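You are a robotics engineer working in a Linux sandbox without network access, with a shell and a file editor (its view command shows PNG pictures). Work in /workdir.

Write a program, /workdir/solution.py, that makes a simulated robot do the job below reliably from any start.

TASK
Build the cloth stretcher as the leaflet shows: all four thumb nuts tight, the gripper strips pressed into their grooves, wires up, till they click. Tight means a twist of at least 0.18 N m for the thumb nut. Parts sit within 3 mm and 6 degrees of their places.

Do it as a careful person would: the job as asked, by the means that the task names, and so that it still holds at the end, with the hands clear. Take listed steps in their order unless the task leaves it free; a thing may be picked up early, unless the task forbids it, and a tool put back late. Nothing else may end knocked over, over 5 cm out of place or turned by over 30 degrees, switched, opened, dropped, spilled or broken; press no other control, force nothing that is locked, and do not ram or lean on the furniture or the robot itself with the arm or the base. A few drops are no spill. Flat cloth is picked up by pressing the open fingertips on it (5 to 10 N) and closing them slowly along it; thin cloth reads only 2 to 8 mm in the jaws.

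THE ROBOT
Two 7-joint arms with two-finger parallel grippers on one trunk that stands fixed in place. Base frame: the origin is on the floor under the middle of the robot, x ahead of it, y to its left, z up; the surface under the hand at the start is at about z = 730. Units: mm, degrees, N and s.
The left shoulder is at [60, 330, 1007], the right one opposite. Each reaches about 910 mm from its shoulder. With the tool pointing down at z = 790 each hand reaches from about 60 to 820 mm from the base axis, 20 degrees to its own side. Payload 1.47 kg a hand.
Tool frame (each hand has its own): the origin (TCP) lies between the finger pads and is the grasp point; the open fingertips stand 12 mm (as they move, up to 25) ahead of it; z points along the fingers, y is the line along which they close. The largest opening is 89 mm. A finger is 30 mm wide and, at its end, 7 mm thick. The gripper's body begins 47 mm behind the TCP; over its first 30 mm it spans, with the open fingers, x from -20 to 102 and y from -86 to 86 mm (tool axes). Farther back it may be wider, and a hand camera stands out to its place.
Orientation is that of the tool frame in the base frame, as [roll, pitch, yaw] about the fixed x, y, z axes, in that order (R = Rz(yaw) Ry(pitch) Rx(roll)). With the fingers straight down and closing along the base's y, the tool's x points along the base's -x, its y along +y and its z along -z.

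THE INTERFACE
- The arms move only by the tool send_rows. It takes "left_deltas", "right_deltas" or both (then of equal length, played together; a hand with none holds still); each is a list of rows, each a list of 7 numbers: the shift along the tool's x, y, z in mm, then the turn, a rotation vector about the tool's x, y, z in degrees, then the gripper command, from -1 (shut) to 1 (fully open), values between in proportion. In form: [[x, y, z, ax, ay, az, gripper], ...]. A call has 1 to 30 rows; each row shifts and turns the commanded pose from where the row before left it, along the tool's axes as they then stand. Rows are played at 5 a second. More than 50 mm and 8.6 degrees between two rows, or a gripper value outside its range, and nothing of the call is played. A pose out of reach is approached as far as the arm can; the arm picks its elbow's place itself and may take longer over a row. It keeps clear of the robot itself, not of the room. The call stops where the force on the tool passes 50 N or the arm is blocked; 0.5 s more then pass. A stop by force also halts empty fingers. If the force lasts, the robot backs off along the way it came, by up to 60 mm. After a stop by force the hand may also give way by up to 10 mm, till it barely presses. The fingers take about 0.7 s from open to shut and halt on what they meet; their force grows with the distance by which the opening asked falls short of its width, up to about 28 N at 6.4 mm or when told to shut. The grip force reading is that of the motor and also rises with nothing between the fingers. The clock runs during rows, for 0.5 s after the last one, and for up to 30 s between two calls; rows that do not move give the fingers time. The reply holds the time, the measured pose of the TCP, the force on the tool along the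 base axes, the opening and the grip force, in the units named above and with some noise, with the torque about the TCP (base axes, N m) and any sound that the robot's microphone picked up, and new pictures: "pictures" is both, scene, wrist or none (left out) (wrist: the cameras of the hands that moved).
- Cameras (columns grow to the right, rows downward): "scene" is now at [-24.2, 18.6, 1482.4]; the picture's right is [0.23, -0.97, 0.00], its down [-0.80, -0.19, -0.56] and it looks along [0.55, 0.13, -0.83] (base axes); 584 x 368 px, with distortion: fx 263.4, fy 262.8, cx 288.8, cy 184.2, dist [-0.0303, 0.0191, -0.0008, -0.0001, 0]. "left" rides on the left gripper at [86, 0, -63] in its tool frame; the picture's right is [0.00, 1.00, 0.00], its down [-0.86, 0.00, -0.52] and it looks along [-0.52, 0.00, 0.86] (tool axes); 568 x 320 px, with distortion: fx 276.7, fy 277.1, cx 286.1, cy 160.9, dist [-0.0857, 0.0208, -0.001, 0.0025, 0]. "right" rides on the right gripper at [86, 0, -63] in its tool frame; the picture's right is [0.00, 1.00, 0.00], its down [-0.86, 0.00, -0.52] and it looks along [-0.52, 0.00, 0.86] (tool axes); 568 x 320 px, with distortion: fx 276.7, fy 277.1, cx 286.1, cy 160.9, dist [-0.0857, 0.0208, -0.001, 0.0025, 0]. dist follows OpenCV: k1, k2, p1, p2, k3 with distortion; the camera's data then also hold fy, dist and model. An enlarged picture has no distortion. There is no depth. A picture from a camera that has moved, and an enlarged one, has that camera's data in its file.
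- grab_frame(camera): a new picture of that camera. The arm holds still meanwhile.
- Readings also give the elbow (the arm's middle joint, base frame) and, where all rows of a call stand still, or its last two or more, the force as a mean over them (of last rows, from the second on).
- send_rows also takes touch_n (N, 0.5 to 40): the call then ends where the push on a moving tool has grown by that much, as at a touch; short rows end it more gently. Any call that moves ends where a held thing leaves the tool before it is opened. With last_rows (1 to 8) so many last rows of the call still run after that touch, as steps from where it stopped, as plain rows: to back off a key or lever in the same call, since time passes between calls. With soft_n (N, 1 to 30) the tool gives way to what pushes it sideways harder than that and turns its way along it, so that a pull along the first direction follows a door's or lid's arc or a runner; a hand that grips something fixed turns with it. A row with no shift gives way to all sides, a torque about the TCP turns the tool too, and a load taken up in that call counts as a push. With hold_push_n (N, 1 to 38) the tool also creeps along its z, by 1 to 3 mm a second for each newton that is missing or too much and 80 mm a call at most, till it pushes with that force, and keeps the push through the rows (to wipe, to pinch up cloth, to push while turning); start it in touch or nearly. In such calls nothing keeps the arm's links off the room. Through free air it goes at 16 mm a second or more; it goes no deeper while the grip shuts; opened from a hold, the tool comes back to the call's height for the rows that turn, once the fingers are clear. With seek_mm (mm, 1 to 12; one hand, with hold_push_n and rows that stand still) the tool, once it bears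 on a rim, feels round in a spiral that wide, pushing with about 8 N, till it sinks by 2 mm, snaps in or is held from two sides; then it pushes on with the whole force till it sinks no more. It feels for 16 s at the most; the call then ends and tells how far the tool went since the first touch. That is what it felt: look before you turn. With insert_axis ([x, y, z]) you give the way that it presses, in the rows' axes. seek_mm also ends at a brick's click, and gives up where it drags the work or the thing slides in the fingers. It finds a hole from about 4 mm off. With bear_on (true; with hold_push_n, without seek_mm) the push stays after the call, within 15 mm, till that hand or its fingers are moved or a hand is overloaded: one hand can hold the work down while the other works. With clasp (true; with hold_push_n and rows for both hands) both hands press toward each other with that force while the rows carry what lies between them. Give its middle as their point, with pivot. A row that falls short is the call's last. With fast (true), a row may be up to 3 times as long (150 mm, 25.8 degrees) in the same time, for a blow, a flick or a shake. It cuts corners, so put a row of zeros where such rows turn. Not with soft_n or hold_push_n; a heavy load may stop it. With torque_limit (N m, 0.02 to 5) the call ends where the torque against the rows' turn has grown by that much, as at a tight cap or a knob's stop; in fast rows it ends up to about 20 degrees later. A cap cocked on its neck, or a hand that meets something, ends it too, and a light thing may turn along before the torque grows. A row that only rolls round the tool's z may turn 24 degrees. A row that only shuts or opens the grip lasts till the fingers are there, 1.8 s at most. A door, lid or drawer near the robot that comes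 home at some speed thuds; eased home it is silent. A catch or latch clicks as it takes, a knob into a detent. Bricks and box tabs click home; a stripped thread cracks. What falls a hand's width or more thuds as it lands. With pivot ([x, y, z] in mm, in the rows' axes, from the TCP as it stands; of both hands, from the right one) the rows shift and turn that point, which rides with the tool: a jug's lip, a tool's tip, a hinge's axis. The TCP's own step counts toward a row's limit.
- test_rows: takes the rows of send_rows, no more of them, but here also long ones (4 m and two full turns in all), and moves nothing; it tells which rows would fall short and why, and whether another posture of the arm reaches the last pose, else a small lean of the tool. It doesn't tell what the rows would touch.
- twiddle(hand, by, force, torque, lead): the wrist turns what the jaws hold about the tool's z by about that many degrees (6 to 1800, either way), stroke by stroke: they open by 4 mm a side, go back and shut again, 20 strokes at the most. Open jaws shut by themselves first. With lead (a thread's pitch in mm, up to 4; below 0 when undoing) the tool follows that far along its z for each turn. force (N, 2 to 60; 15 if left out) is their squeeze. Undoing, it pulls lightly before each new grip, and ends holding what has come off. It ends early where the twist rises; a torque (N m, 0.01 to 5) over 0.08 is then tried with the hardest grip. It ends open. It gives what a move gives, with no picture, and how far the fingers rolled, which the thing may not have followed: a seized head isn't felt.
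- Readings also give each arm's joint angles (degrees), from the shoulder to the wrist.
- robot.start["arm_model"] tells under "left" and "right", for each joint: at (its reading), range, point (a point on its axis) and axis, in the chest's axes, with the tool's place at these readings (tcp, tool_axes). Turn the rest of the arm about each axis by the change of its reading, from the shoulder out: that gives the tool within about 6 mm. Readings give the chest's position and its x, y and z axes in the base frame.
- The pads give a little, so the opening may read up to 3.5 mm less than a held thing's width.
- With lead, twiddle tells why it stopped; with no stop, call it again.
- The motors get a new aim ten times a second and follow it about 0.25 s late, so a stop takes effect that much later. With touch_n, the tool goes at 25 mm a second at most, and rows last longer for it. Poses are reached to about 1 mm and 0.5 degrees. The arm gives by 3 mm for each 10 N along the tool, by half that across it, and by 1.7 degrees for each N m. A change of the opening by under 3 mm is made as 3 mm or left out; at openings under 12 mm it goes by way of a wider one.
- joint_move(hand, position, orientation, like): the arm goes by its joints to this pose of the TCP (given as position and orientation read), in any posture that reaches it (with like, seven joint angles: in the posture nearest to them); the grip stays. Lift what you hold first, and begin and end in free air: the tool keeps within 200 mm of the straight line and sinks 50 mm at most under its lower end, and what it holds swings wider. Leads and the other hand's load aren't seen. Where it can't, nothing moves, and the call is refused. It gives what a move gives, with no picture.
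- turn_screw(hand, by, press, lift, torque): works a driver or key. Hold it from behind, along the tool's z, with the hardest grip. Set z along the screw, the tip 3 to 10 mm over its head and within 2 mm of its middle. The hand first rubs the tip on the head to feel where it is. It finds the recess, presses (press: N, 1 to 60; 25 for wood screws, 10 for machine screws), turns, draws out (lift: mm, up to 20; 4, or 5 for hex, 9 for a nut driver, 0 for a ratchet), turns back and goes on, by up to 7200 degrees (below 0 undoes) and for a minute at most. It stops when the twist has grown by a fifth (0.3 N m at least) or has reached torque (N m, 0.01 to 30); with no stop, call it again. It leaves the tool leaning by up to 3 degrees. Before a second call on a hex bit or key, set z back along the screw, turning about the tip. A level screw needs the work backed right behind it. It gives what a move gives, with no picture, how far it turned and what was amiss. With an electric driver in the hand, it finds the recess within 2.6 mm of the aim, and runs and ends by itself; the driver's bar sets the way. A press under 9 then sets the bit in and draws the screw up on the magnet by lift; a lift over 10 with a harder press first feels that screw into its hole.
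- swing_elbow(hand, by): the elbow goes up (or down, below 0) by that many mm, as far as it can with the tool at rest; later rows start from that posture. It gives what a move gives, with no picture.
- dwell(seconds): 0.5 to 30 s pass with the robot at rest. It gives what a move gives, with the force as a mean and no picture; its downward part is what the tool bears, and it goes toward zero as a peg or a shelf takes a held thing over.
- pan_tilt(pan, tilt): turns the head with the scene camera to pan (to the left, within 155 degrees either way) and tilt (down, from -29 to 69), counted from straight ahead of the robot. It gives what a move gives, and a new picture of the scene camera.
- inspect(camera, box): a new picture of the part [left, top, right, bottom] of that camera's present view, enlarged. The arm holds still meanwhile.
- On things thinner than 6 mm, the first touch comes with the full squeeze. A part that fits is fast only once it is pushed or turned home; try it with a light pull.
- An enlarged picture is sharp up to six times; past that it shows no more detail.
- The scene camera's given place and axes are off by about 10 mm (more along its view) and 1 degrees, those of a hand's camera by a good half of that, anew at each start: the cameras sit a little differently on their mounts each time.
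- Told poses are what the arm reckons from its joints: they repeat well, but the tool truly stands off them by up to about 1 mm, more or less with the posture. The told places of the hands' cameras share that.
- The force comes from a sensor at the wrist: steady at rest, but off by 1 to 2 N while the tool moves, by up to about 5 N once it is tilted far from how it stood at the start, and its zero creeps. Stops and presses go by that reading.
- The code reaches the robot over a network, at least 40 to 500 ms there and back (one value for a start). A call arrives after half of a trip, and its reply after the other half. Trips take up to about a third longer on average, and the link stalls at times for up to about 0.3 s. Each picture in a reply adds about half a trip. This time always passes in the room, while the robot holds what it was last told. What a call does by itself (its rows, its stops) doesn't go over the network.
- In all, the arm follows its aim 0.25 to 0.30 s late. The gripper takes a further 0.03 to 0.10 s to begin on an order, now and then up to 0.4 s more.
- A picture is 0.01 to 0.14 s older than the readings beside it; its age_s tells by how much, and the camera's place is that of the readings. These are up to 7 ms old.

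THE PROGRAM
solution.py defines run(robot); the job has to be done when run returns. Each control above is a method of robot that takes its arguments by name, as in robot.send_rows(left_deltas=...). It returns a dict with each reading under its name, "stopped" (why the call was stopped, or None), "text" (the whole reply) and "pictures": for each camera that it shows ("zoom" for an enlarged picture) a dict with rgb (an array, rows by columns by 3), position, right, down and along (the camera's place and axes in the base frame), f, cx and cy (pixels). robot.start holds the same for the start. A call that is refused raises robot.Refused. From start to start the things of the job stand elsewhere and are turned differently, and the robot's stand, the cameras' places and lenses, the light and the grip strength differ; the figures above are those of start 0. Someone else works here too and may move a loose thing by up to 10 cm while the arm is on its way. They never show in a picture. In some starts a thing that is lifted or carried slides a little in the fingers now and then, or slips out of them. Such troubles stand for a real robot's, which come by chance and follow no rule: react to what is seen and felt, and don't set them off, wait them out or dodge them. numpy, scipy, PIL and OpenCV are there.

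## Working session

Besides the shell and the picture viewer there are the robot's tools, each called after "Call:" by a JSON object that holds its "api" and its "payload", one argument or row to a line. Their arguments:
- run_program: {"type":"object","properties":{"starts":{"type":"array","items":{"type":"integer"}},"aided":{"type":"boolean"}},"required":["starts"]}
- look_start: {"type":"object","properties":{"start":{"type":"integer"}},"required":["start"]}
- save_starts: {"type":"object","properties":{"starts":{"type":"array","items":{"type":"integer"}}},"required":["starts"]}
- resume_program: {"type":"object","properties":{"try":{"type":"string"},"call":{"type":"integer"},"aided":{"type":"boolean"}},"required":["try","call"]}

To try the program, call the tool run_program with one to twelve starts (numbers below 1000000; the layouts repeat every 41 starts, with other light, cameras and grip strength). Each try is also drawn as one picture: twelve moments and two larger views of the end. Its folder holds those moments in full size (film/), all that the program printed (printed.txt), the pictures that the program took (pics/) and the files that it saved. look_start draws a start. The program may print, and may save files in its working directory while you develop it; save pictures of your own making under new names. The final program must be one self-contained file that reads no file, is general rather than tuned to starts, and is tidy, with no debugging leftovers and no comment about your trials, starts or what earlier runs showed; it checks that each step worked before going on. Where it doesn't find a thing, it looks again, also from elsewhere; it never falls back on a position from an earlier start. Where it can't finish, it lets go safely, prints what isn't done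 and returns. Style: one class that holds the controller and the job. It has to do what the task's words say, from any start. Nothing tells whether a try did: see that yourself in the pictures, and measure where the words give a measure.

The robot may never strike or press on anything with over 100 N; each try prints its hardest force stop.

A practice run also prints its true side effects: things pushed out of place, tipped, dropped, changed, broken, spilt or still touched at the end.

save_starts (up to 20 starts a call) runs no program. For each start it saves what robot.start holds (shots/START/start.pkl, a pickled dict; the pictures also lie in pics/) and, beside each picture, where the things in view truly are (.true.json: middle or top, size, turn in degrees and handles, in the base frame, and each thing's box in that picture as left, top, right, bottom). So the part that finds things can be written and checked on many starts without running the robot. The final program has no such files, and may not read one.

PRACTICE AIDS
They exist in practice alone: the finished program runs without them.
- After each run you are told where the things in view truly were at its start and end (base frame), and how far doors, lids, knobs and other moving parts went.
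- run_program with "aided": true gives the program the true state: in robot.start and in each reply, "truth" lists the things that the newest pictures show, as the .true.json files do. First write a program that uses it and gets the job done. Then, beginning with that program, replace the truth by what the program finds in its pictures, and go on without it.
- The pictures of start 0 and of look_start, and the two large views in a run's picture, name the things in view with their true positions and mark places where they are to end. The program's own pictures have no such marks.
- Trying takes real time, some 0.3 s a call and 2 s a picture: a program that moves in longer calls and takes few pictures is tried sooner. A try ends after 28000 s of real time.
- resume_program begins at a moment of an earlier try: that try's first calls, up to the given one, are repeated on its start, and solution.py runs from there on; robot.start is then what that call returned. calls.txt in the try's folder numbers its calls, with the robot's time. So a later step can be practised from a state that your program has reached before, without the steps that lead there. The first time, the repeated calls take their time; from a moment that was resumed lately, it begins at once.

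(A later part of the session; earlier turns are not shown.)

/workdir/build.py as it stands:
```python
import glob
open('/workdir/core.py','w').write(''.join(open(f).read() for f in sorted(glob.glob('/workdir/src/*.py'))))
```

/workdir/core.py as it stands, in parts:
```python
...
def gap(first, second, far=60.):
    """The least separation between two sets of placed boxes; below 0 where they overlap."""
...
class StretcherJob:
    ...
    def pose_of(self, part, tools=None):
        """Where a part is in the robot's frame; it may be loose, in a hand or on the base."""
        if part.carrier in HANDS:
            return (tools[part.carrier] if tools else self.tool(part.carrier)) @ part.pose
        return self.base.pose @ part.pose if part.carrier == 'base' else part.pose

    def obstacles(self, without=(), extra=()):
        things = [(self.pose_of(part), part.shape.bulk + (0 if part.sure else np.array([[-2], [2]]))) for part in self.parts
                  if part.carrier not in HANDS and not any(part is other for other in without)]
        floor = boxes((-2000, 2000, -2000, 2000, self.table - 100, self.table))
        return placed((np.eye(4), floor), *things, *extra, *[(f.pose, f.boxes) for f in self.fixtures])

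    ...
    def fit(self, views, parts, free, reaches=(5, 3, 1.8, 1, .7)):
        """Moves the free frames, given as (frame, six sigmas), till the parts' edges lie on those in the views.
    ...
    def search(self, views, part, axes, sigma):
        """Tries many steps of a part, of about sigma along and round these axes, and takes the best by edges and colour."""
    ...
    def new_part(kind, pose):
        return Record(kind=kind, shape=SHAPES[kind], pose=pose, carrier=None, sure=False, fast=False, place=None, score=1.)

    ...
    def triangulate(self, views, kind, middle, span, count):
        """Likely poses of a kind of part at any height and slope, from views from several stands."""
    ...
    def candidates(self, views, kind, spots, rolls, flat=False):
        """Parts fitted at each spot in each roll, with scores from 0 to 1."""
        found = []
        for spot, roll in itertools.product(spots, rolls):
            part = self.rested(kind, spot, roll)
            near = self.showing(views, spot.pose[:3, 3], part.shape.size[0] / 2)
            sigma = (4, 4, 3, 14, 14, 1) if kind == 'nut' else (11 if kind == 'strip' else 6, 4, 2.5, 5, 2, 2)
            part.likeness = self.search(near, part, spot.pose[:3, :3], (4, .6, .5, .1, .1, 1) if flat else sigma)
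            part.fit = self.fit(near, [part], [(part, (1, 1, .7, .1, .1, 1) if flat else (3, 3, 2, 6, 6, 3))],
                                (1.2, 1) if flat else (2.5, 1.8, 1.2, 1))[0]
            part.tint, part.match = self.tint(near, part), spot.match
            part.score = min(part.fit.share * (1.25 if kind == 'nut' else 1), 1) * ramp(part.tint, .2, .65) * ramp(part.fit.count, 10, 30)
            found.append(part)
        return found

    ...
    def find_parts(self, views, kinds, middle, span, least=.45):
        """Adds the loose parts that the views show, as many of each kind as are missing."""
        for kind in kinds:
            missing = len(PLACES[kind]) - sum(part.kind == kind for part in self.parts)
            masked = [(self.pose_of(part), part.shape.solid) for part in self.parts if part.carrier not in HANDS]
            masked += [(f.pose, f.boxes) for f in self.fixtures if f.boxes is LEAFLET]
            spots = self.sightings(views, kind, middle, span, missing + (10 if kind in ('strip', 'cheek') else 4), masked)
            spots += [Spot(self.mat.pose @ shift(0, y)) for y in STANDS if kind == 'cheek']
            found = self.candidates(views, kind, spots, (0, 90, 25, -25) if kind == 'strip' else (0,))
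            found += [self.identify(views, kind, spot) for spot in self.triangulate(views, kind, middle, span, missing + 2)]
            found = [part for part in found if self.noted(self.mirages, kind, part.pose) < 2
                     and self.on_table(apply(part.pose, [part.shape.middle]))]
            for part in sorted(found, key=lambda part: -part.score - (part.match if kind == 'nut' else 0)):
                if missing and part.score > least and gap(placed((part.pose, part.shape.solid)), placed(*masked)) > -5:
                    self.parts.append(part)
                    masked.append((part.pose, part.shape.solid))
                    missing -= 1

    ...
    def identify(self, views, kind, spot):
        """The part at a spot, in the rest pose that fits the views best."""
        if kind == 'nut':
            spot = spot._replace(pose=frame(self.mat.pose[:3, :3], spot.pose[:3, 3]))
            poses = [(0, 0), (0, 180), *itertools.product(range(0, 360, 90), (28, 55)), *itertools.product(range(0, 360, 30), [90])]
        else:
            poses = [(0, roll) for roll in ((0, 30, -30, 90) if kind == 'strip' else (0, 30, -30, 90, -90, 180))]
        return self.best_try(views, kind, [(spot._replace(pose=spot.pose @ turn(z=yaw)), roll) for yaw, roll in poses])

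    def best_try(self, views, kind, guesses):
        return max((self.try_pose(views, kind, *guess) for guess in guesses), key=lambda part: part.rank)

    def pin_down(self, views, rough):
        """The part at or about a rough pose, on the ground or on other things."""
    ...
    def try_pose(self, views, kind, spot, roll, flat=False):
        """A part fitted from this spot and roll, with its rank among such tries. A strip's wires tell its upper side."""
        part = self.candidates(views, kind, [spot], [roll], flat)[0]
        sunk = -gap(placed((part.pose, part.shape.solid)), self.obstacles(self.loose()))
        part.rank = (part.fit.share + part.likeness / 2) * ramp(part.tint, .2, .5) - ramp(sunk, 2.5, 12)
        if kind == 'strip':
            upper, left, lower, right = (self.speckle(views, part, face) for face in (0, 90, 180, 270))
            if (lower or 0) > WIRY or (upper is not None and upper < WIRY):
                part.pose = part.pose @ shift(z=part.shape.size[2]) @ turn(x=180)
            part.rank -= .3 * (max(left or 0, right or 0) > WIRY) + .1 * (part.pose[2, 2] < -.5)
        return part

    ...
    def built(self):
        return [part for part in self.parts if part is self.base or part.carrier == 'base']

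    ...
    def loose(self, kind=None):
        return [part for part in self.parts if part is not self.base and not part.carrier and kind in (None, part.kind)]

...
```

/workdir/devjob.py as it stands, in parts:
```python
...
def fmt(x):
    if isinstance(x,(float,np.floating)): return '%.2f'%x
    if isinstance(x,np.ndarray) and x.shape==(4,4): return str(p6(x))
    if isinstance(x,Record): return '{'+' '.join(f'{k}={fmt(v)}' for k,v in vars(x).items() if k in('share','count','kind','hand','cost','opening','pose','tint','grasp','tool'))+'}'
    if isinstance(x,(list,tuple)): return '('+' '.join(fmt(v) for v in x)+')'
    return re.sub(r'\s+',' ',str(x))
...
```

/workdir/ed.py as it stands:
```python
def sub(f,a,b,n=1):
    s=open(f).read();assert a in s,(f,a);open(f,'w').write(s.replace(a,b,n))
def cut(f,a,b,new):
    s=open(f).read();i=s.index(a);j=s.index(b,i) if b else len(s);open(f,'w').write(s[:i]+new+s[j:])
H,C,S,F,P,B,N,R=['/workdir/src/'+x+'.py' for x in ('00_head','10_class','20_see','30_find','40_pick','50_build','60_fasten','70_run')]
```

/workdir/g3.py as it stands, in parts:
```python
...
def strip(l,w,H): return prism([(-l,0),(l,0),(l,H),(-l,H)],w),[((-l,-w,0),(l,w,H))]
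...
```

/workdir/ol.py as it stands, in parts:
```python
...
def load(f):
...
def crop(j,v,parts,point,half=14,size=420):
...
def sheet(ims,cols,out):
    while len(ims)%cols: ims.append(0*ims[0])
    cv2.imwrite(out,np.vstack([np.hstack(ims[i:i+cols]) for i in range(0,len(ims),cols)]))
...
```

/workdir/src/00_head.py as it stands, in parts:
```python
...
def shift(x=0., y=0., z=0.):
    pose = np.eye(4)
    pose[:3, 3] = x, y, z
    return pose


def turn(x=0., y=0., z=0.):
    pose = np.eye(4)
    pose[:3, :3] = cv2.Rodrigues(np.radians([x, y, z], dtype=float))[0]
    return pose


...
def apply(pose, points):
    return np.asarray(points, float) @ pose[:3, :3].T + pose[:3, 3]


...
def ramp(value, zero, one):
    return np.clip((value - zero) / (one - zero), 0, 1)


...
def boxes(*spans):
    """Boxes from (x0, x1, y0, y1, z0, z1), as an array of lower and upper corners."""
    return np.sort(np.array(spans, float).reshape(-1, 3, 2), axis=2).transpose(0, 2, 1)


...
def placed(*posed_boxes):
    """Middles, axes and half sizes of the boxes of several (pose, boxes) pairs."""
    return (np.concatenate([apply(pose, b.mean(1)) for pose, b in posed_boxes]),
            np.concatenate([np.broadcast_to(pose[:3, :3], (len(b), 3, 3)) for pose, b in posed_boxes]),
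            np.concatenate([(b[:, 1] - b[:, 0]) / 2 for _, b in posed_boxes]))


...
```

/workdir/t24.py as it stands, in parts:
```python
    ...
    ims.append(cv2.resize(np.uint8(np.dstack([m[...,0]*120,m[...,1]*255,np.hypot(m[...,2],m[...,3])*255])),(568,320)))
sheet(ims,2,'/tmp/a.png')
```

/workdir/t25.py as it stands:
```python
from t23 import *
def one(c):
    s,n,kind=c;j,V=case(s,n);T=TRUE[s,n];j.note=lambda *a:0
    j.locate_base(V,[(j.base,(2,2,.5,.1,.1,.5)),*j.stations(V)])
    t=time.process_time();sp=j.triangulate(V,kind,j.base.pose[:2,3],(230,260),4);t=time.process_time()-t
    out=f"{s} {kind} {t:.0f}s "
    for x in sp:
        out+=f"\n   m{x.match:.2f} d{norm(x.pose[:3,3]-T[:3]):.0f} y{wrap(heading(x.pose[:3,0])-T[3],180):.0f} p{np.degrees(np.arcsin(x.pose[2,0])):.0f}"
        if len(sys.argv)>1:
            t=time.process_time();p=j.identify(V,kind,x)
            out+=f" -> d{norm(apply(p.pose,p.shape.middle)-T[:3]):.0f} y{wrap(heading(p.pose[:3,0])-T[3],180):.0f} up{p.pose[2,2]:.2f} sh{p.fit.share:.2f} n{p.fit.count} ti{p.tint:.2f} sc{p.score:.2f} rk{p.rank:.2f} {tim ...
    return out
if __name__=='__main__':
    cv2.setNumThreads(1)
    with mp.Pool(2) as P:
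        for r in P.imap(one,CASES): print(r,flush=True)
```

```bash
cd /workdir && cat > e9.py <<'E'
from ed import *
sub(F,"""            sigma = (4, 4, 3, 14, 14, 1) if kind == 'nut' else (11 if kind == 'strip' else 6, 4, 2.5, 5, 2, 2)
""","""            sigma = (12, 4, 4, 12, 3, 3) if spot.aloft else (11 if kind == 'strip' else 6, 4, 2.5, 5, 2, 2)
            sigma = (4, 4, 3, 14, 14, 1) if kind == 'nut' else sigma
""")
sub(F,"""        return self.best_try(views, kind, [(spot._replace(pose=spot.pose @ turn(z=yaw)), roll) for yaw, roll in poses])
""","""        part = self.best_try(views, kind, [(spot._replace(pose=spot.pose @ turn(z=yaw)), roll) for yaw, roll in poses])
        for _ in range(3 * spot.aloft):
            middle = part.pose @ shift(*part.shape.middle)
            further = self.best_try(views, kind, [(spot._replace(pose=middle), roll) for roll in (0, 180, 25, -25, 90, -90)])
            if further.rank <= part.rank:
                break
            part = further
        return part
""")
sub(F,"""        sunk = -gap(placed((part.pose, part.shape.solid)), self.obstacles(self.loose()))
        part.rank = (part.fit.share + part.likeness / 2) * ramp(part.tint, .2, .5) - ramp(sunk, 2.5, 12)
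""","""        ground = [(shift(z=self.table), boxes((-2000, 2000, -2000, 2000, -100, 0))), (self.mat.pose, self.mat.shape.solid)]
        sunk = -gap(placed((part.pose, part.shape.solid)), placed(*ground, *[(self.pose_of(other), other.shape.solid) for other in self.built()]))
        part.rank = (part.fit.share + part.likeness / 2) * ramp(part.tint, .2, .5) * (1 - .5 * ramp(sunk, 2.5, 12))
""")
E
python3 e9.py && python3 build.py && export OMP_NUM_THREADS=1 OPENBLAS_NUM_THREADS=1; time python3 t25.py 1
```

```text
41 strip 4s 
   m0.77 d10 y-5 p-9 -> d2 y-1 up0.98 sh0.88 n439 ti1.00 sc0.88 rk1.54 2s
   m0.69 d10 y5 p-17 -> d2 y-1 up0.99 sh0.88 n434 ti1.00 sc0.88 rk1.50 2s
   m0.64 d31 y4 p-16 -> d43 y2 up0.95 sh0.86 n44 ti0.76 sc0.86 rk0.86 2s
   m0.60 d164 y6 p-27 -> d169 y5 up0.49 sh0.39 n387 ti0.87 sc0.39 rk0.36 1s
42 cross rail 4s 
   m0.87 d11 y0 p3 -> d1 y0 up-1.00 sh0.79 n973 ti0.86 sc0.79 rk1.29 3s
   m0.68 d31 y1 p6 -> d1 y0 up-1.00 sh0.75 n1003 ti0.85 sc0.75 rk1.24 3s
   m0.66 d65 y-4 p31 -> d58 y-3 up-0.68 sh0.50 n481 ti0.91 sc0.50 rk0.39 3s
   m0.64 d43 y4 p12 -> d36 y5 up-0.93 sh0.47 n886 ti0.82 sc0.47 rk0.78 3s
46 cross rail 4s 
   m0.92 d12 y2 p-16 -> d1 y-0 up-0.82 sh0.88 n1105 ti0.99 sc0.88 rk1.37 3s
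   m0.82 d27 y-1 p-12 -> d1 y-0 up-0.82 sh0.88 n1105 ti0.99 sc0.88 rk1.38 3s
   m0.79 d40 y3 p-16 -> d1 y-0 up-0.83 sh0.90 n1105 ti0.99 sc0.90 rk1.38 3s
   m0.77 d31 y4 p-18 -> d1 y-0 up-0.82 sh0.87 n1105 ti0.99 sc0.87 rk1.37 3s
51 brace 4s 
   m0.73 d17 y-2 p-15 -> d1 y-1 up0.16 sh0.86 n1072 ti1.00 sc0.86 rk1.33 2s
   m0.63 d14 y-1 p-17 -> d1 y-1 up0.16 sh0.86 n1072 ti1.00 sc0.86 rk1.32 2s
   m0.55 d278 y21 p-43 -> d285 y27 up-0.23 sh0.41 n567 ti0.73 sc0.41 rk0.32 1s
   m0.48 d11 y12 p-29 -> d1 y-1 up0.16 sh0.86 n1072 ti1.00 sc0.86 rk1.32 2s
54 brace 4s 
   m0.58 d12 y-1 p-12 -> d1 y-0 up1.00 sh0.87 n862 ti0.98 sc0.87 rk1.38 3s
   m0.57 d18 y-0 p-2 -> d1 y-0 up1.00 sh0.89 n1022 ti0.98 sc0.89 rk1.41 3s
   m0.51 d48 y5 p25 -> d36 y-1 up0.93 sh0.58 n738 ti0.98 sc0.58 rk0.45 2s
   m0.46 d132 y7 p15 -> d134 y6 up-0.09 sh0.67 n107 ti1.00 sc0.67 rk0.57 1s
55 brace 4s 
   m0.80 d8 y-1 p-12 -> d1 y-0 up0.29 sh0.87 n1093 ti1.00 sc0.87 rk1.27 2s
   m0.72 d29 y-1 p-16 -> d1 y-0 up0.28 sh0.88 n1094 ti1.00 sc0.88 rk1.26 2s
   m0.60 d49 y11 p-31 -> d38 y12 up0.69 sh0.51 n584 ti1.00 sc0.51 rk0.35 2s
   m0.59 d27 y3 p-21 -> d18 y5 up0.59 sh0.56 n800 ti1.00 sc0.56 rk0.44 2s
56 cross rail 4s 
   m0.70 d274 y-36 p-40 -> d266 y-48 up-0.72 sh0.35 n817 ti0.57 sc0.29 rk0.45 3s
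   m0.69 d251 y-39 p-41 -> d247 y-40 up0.38 sh0.39 n812 ti0.44 sc0.21 rk0.53 3s
   m0.67 d309 y-41 p-33 -> d337 y-44 up-0.43 sh0.40 n688 ti0.59 sc0.35 rk0.34 3s
   m0.64 d6 y1 p12 -> d1 y-0 up1.00 sh0.85 n1389 ti0.94 sc0.85 rk1.26 3s
58 brace 4s 
   m0.82 d1 y1 p-2 -> d0 y1 up0.00 sh0.90 n875 ti1.00 sc0.90 rk1.27 2s
   m0.63 d264 y-24 p-50 -> d259 y-21 up0.56 sh0.37 n686 ti0.62 sc0.35 rk0.29 1s
   m0.61 d46 y1 p-0 -> d40 y1 up1.00 sh0.44 n946 ti0.99 sc0.44 rk0.66 3s
   m0.56 d215 y84 p-37 -> d214 y81 up-0.68 sh0.44 n852 ti0.44 sc0.24 rk0.61 2s
49 nut 3s 
   m0.64 d5 y0 p0 -> d2 y85 up0.73 sh0.88 n364 ti0.98 sc1.00 rk1.57 3s
   m0.32 d27 y0 p0 -> d24 y0 up0.03 sh0.45 n303 ti0.56 sc0.45 rk0.64 2s
   m0.26 d63 y0 p0 -> d78 y-90 up-0.77 sh0.48 n329 ti0.41 sc0.27 rk0.44 2s
   m0.24 d30 y0 p0 -> d27 y2 up-0.03 sh0.51 n443 ti0.55 sc0.49 rk0.83 2s
60 cheek 4s 
   m1.00 d26 y-1 p-5 -> d0 y-0 up1.00 sh0.93 n1207 ti0.64 sc0.90 rk1.47 3s
   m0.95 d15 y2 p12 -> d0 y-0 up1.00 sh0.93 n1200 ti0.64 sc0.90 rk1.48 3s
   m0.88 d50 y0 p-0 -> d47 y0 up-0.97 sh0.42 n951 ti0.71 sc0.42 rk0.80 3s
   m0.79 d85 y-9 p-34 -> d90 y-7 up-0.78 sh0.42 n943 ti0.63 sc0.40 rk0.35 2s
41 nut 3s 
   m0.24 d325 y0 p0 -> d331 y-1 up0.74 sh0.34 n392 ti0.41 sc0.19 rk0.40 2s
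   m0.23 d386 y0 p0 -> d383 y6 up0.78 sh0.31 n399 ti0.43 sc0.20 rk0.43 2s
   m0.18 d276 y0 p0 -> d284 y-0 up0.07 sh0.39 n449 ti0.42 sc0.23 rk0.45 3s
   m0.18 d242 y0 p0 -> d236 y-88 up-0.08 sh0.48 n331 ti0.39 sc0.25 rk0.45 2s
46 cheek 4s 
   m1.16 d6 y-1 p-12 -> d1 y-1 up-1.00 sh0.83 n740 ti0.80 sc0.83 rk1.58 3s
   m1.01 d37 y-1 p2 -> d32 y-1 up-1.00 sh0.51 n1003 ti0.80 sc0.51 rk1.01 4s
   m0.83 d35 y-1 p6 -> d1 y-1 up-1.00 sh0.85 n841 ti0.80 sc0.85 rk1.65 3s
   m0.80 d54 y-0 p36 -> d51 y-1 up-0.78 sh0.62 n561 ti0.80 sc0.62 rk0.61 2s
49 side rail 4s 
   m0.69 d10 y6 p-1 -> d1 y3 up1.00 sh0.89 n1086 ti0.93 sc0.89 rk1.51 3s
   m0.61 d14 y19 p9 -> d1 y3 up1.00 sh0.89 n1087 ti0.93 sc0.89 rk1.51 3s
   m0.57 d26 y21 p18 -> d18 y16 up0.79 sh0.49 n1028 ti0.81 sc0.49 rk0.86 4s
   m0.54 d13 y5 p0 -> d1 y3 up1.00 sh0.89 n1088 ti0.93 sc0.89 rk1.53 3s
real	1m39.447s
user	3m2.214s
sys	0m3.166s
```

```bash
cd /workdir && cat > e10.py <<'E'
from ed import *
sub(F,"""        sunk = -gap(placed((part.pose, part.shape.solid)), placed(*ground, *[(self.pose_of(other), other.shape.solid) for other in self.built()]))
        part.rank = (part.fit.share + part.likeness / 2) * ramp(part.tint, .2, .5) * (1 - .5 * ramp(sunk, 2.5, 12))
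""","""        ground += [(self.pose_of(other), other.shape.solid) for other in self.built()]
        sunk = -gap(placed((part.pose, part.shape.solid if kind == 'nut' else part.shape.bulk)), placed(*ground))
        plausible = (1 - .5 * ramp(sunk, 2.5, 12)) * ramp(part.fit.count, -50, 110)
        part.rank, part.score = (part.fit.share + part.likeness / 2) * ramp(part.tint, .2, .5) * plausible, part.score * plausible
""")
sub(F,"""            found += [self.identify(views, kind, spot) for spot in self.triangulate(views, kind, middle, span, missing + 2)]
""","""            aloft = (self.identify(views, kind, spot) for spot in self.triangulate(views, kind, middle, span, missing + 4))
            found += itertools.islice((part for part in aloft if part.fit.share > .68 and part.score > .6), missing)
""")
E
python3 e10.py && python3 build.py && cat > t26.py <<'E'
import re,glob,sys
rows=[]
for f in sorted(glob.glob('runs/02[789]_*/log.txt')+glob.glob('runs/03*/log.txt')):
    L=open(f).read().split('\n')
    for i,l in enumerate(L):
        if ' identify ' in l:
            nxt=next((m for m in L[i+1:] if re.search(r' identify | taken w| TROUBLE| DRAG',m)),'')
            lab='T' if 'taken w' in nxt else 'F' if re.search('no longer|close well|lies where|met something',nxt) else '?'
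            g=lambda k:float(re.search(k+r'=(-?[\d.]+)',l)[1])
            rows.append((f.split('/')[1],int(l.split()[0]),re.search(r'kind=(\w+ ?r?a?i?l?)',l)[1].strip(),lab,g('share'),g('tint'),g('count'),re.search(r'pose=\[([^\]]*)',l)[1],nxt.split(' ',2)[-1][:60]))
import pickle;pickle.dump(rows,open('/tmp/rows.pkl','wb'))
import numpy as np
for k in sorted({r[2] for r in rows}):
    a=np.array([r[4:7] for r in rows if r[2]==k and r[3]=='T'])
    if len(a): print(k,len(a),'share',np.percentile(a[:,0],[0,2,10,50]).round(2),'tint',np.percentile(a[:,1],[0,2,10,50]).round(2),'count',np.percentile(a[:,2],[0,2,10,50]))
for r in rows:
    if (r[3]=='F' and 'lies where' not in r[8]) or (r[3]=='T' and (r[4]<.72 or r[5]<.55)): print(*r)
print(sum(r[3]=='F' and 'lies where' in r[8] for r in rows))
E
python3 t26.py | cut -c1-190
```

```text
brace 52 share [0.57 0.69 0.79 0.94] tint [0.75 0.8  0.85 0.93] count [285.   304.22 321.1  328.  ]
cheek 55 share [0.62 0.73 0.77 0.87] tint [0.65 0.85 0.87 0.93] count [378.   519.32 541.2  554.  ]
cross rail 43 share [0.82 0.82 0.91 0.99] tint [0.67 0.73 0.79 0.94] count [559.   574.12 594.8  610.  ]
nut 118 share [0.61 0.62 0.73 0.91] tint [0.55 0.68 0.77 0.88] count [115.   141.04 148.   151.  ]
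side rail 35 share [0.63 0.66 0.81 0.99] tint [0.84 0.89 0.94 0.96] count [435.  489.4 532.4 540. ]
strip 56 share [0.62 0.65 0.75 0.88] tint [0.78 0.85 0.89 0.96] count [174. 175. 176. 180.]
027_start1 246 side rail F 0.98 0.95 608.0 347.46 267.73 737.54   0.     0.    90.   TROUBLE the fingers met something beside the side rail
027_start12 457 nut T 0.65 0.96 150.0  862.48 -148.22  729.05    0.      0.     -0.23 taken w 24.20
027_start7 145 brace F 0.92 0.9 319.0 350.49 138.35 737.77  -0.01  -0.   -89.88 TROUBLE the brace is no longer where it was
027_start8 572 nut F 0.74 0.82 123.0 176.91 169.3  742.99  70.16  68.38  65.72 TROUBLE the nut is no longer where it was
027_start8 722 nut F 0.58 0.73 183.0 183.96 157.01 741.77  61.05 -61.   -73.43 TROUBLE the nut is no longer where it was
027_start8 769 nut F 0.68 0.87 192.0 178.68  54.43 742.23  72.04  70.41  68.44 TROUBLE the nut is no longer where it was
027_start8 817 nut F 0.59 0.54 195.0 184.8  167.25 741.98  56.97 -59.75 -73.93 TROUBLE the nut is no longer where it was
027_start8 864 nut F 0.6 0.7 189.0 174.94 159.95 743.47  76.87  69.22  72.06 TROUBLE the nut is no longer where it was
027_start8 926 nut F 0.66 0.93 205.0  84.21 253.84 742.7   49.1  -88.14 -93.37 TROUBLE the nut is no longer where it was
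027_start8 1026 nut F 0.67 0.9 156.0 188.41 156.74 745.58  70.79 -65.88 -73.73 TROUBLE the fingers did not close well on the nut
027_start8 1078 nut F 0.58 0.51 199.0  175.64  156.24  743.33   -6.93  -87.29 -153.22 TROUBLE the fingers did not close well on the nut
027_start9 44 brace T 0.69 0.89 321.0 602.17 259.53 737.03   0.     0.01  -0.54 taken w 16.00
027_start9 100 nut F 0.85 0.93 176.0  762.04 -125.3   736.69    0.      0.     -0.8  TROUBLE the fingers did not close well on the nut
027_start9 159 cheek T 0.62 0.92 554.0  601.2  -142.71  737.06   -0.     -0.     -0.45 taken w 18.00
027_start9 638 nut T 0.62 1.0 150.0  560.53 -413.63  728.39   -0.      0.     -0.22 taken w 25.20
027_start9 726 strip F 0.6 0.89 201.0  410.87 -193.77  730.97  -66.47  -70.06   70.34 TROUBLE the strip is no longer where it was
027_start9 954 strip T 0.64 0.85 202.0  407.98 -190.71  741.23 -124.09 -130.39   -0.   taken w 14.80
028_start14 642 strip T 0.62 0.96 182.0  590.46 -247.83  738.25   -0.     -0.     -0.15 taken w 15.20
028_start16 160 brace F 0.59 0.84 451.0 753.03 425.74 745.47  69.21  69.39  69.39 TROUBLE the brace is no longer where it was
028_start16 182 brace F 0.61 0.83 451.0 752.99 425.75 745.45  69.26  69.32  69.32 TROUBLE the brace is no longer where it was
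028_start16 207 brace F 0.56 0.83 449.0 753.29 424.94 745.94  69.23  69.37  69.37 TROUBLE the brace is no longer where it was
028_start16 229 brace F 0.59 0.84 451.0 752.93 425.69 745.39  69.26  69.32  69.32 TROUBLE the brace is no longer where it was
028_start16 250 brace T 0.57 0.88 447.0 753.12 461.79 745.66  69.24  69.35  69.35 taken w 36.00
028_start16 696 nut F 0.88 0.96 152.0 501.94  -9.85 737.78   0.     0.    -0.04 TROUBLE the nut is no longer where it was
028_start18 170 cross rail F 1.0 0.9 610.0 546.34 367.6  737.56  -0.01   0.01  90.01 TROUBLE the fingers did not close well on the cross rail
028_start18 433 nut T 0.61 0.75 188.0 346.44  -2.51 750.3   82.61  21.93  27.6  taken w 25.20
028_start18 624 nut T 0.66 1.0 151.0  414.93 -482.06  729.55   -0.     -0.     -0.12 taken w 26.00
028_start18 778 nut T 0.7 0.83 177.0 343.12 116.09 750.51  73.    67.7   66.09 taken w 24.00
028_start18 850 nut T 0.64 0.68 157.0 361.62 116.54 746.63  67.2  -65.87 -71.45 taken w 24.00
028_start18 926 nut T 0.62 0.86 183.0 341.85  82.67 749.96  57.36  99.45  89.67 taken w 25.20
028_start18 972 nut T 0.69 0.77 185.0 357.68  93.29 751.32  78.41 -45.03 -43.93 taken w 25.20
028_start18 1039 nut F 0.59 0.86 184.0 341.48  81.4  749.85  53.62 103.86  86.08 TROUBLE the nut is no longer where it was
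028_start18 1065 nut T 0.62 0.91 181.0 342.69  83.41 750.99  57.28 100.31  92.74 taken w 25.20
028_start3 351 side rail T 0.68 0.96 515.0 527.49 389.16 739.49  -0.     0.    88.11 taken w 36.00
028_start3 388 side rail F 0.99 0.98 531.0 621.72 366.63 738.78  -0.     0.    89.7  TROUBLE the side rail is no longer where it was
028_start3 406 side rail T 0.63 0.98 532.0 561.58 383.77 739.05  -0.     0.    94.22 taken w 36.00
032_start41 316 nut F 0.96 0.89 149.0  451.38 -151.36  738.34   -0.     -0.     -0.41 TROUBLE the nut is no longer where it was
032_start41 1276 strip F 0.6 0.56 202.0  652.59 -323.68  744.25  -87.75   -0.05   -0.01 TROUBLE the strip is no longer where it was
032_start49 249 side rail F 0.98 1.0 610.0 297.35 317.74 738.3   -0.     0.    90.15 TROUBLE the side rail is no longer where it was
032_start51 133 cheek F 0.6 1.0 494.0 407.55 -85.07 746.59  69.44  69.03  69.03 TROUBLE the fingers did not close well on the cheek
36
```

```bash
cd /workdir && cat > t27.py <<'E'
from ol import *
import multiprocessing as mp
def getid(run,n):
    j,V=load(f'runs/{run}/st/{n:04d}_id.pkl');j.note=lambda*a:0
    rough=getattr(j,'rough',None)
    if rough is None:
        kind=[r for r in pickle.load(open('/tmp/rows.pkl','rb')) if r[0]==run and r[1]==n][0][2]
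        sp=j.spot.pose if hasattr(j.spot,'pose') else j.spot
        rough=j.new_part(kind,sp@shift(*-SHAPES[kind].middle))
    rough.shape=SHAPES[rough.kind]
    for v in V: v.station.pose=np.eye(4)
    return j,V,rough
def show(j,V,p,size=380):
    mid=apply(p.pose,p.shape.middle)
    return [crop(j,v,[p],mid,half=max(30,p.shape.size[0]*.58),size=size) for v in V]
def one(c):
    run,n=c;j,V,rough=getid(run,n);t=time.process_time();p=j.pin_down(V,rough)
    ims=show(j,V,p);cv2.putText(ims[0],f'{run[4:]} {n} {p.kind} {p.fit.share:.2f}',(3,14),0,.5,(0,255,255),1)
    return f"{run} {n} {p.kind} {fmt(p.pose)} sh{p.fit.share:.2f} ti{p.tint:.2f} n{p.fit.count} rk{p.rank:.2f} {time.process_time()-t:.0f}s",ims
if __name__=='__main__':
    cv2.setNumThreads(1);A=sys.argv[1:];C=[(a.split(':')[0].replace('_','_start'),int(a.split(':')[1])) for a in A];ims=[]
    with mp.Pool(2) as P:
        for r,im in P.imap(one,C): print(r,flush=True);ims+=im
    sheet(ims,4,'/tmp/a.png')
E
export OMP_NUM_THREADS=1 OPENBLAS_NUM_THREADS=1; python3 t27.py 028_16:160 028_3:351 027_9:159 028_18:778 028_18:624 032_51:133 028_14:642 027_9:44
```

```text
multiprocessing.pool.RemoteTraceback: 
"""
Traceback (most recent call last):
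  File "/workdir/t27.py", line 17, in one
    run,n=c;j,V,rough=getid(run,n);t=time.process_time();p=j.pin_down(V,rough)
                      ~~~~~^^^^^^^
  File "/workdir/t27.py", line 9, in getid
    rough=j.new_part(kind,sp@shift(*-SHAPES[kind].middle))
                          ~~^~~~~~~~~~~~~~~~~~~~~~~~~~~~~
ValueError: setting an array element with a sequence. The requested array has an inhomogeneous shape after 1 dimensions. The detected shape was (2,) + inhomogeneous part.
"""

The above exception was the direct cause of the following exception:

Traceback (most recent call last):
  File "/workdir/t27.py", line 23, in <module>
    for r,im in P.imap(one,C): print(r,flush=True);ims+=im
                ~~~~~~^^^^^^^
ValueError: setting an array element with a sequence. The requested array has an inhomogeneous shape after 1 dimensions. The detected shape was (2,) + inhomogeneous part.
```

View /tmp/a.png

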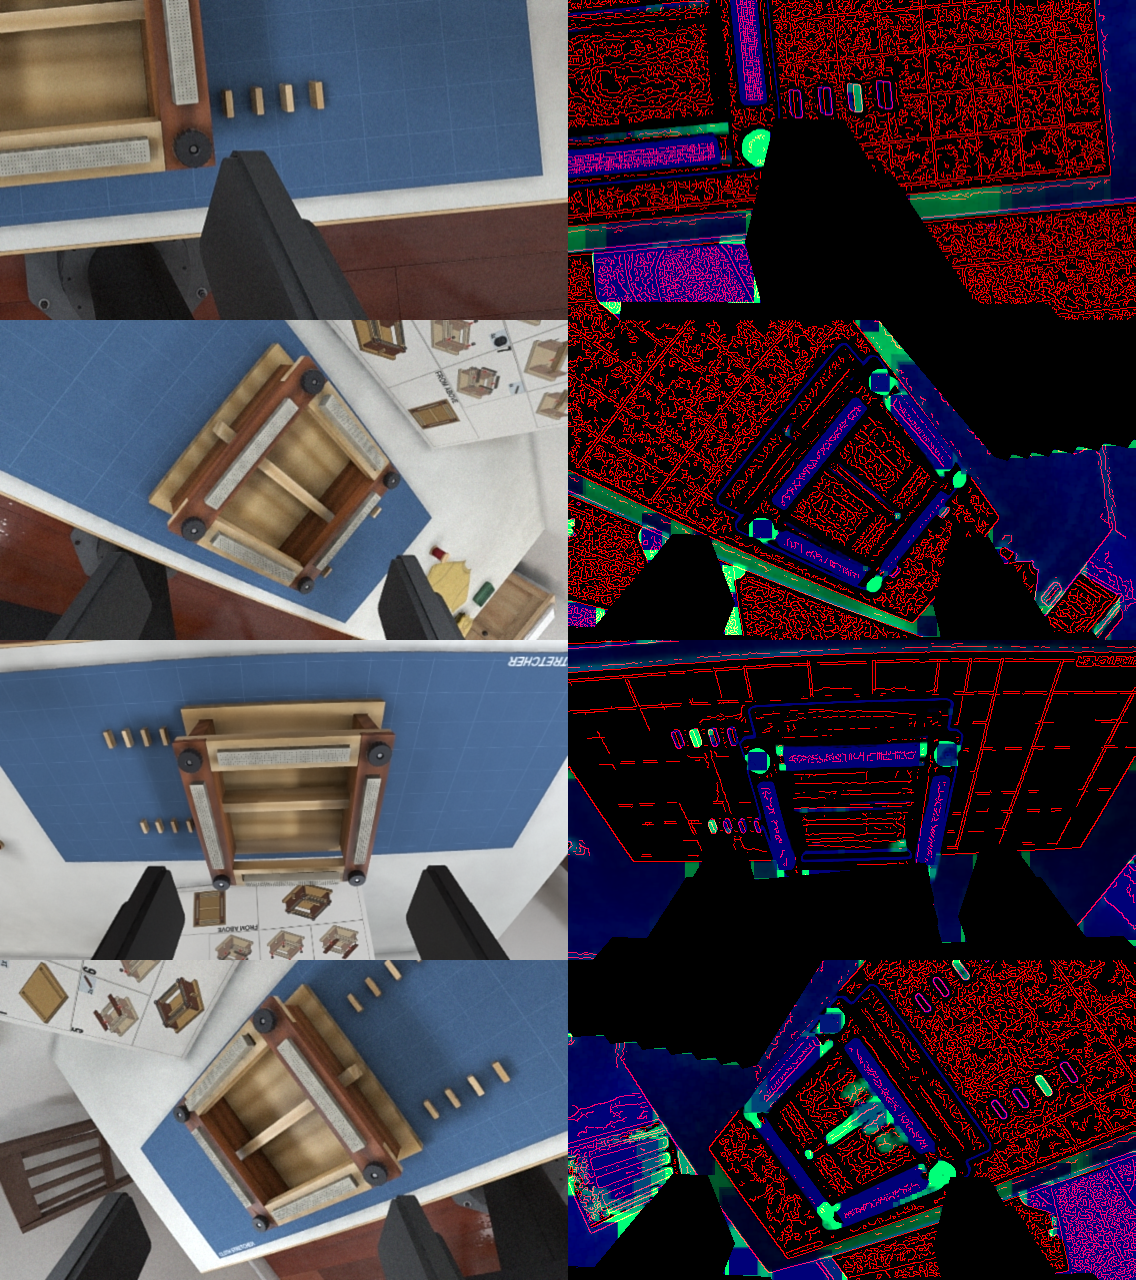

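```bash
cd /workdir && sed -i "s/sp=j.spot.pose if hasattr(j.spot,'pose') else j.spot/sp=j.spot[0] if isinstance(j.spot,tuple) else j.spot/" t27.py && export OMP_NUM_THREADS=1 OPENBLAS_NUM_THREADS=1; rm -f /tmp/a.png; python3 t27.py 028_16:160 028_3:351 027_9:159 028_18:778 028_18:624 032_51:133 028_14:642 027_9:44 2>&1 | tail -20
```

```text
028_start16 160 brace [753.04 425.76 745.49  69.21  69.39  69.39] sh0.59 ti0.81 n451 rk1.06 7s
028_start3 351 side rail [527.49 389.16 739.51  -0.     0.    88.11] sh0.69 ti1.00 n515 rk1.55 0s
027_start9 159 cheek [ 601.21 -142.71  737.06    0.     -0.     -0.45] sh0.61 ti1.00 n554 rk1.54 9s
028_start18 778 nut [343.62 116.5  750.14  74.7   63.3   67.09] sh0.90 ti0.94 n112 rk1.69 7s
028_start18 624 nut [ 414.93 -482.07  729.55   -0.     -0.     -0.04] sh0.66 ti1.00 n151 rk1.63 1s
032_start51 133 cheek [407.55 -85.01 746.58  69.45  69.02  69.02] sh0.59 ti1.00 n494 rk1.45 8s
028_start14 642 strip [ 590.46 -247.83  738.25   -0.     -0.     -0.15] sh0.62 ti1.00 n182 rk1.94 0s
027_start9 44 brace [600.46 259.46 737.09   0.     0.01  -0.5 ] sh0.72 ti0.98 n322 rk1.71 0s
```

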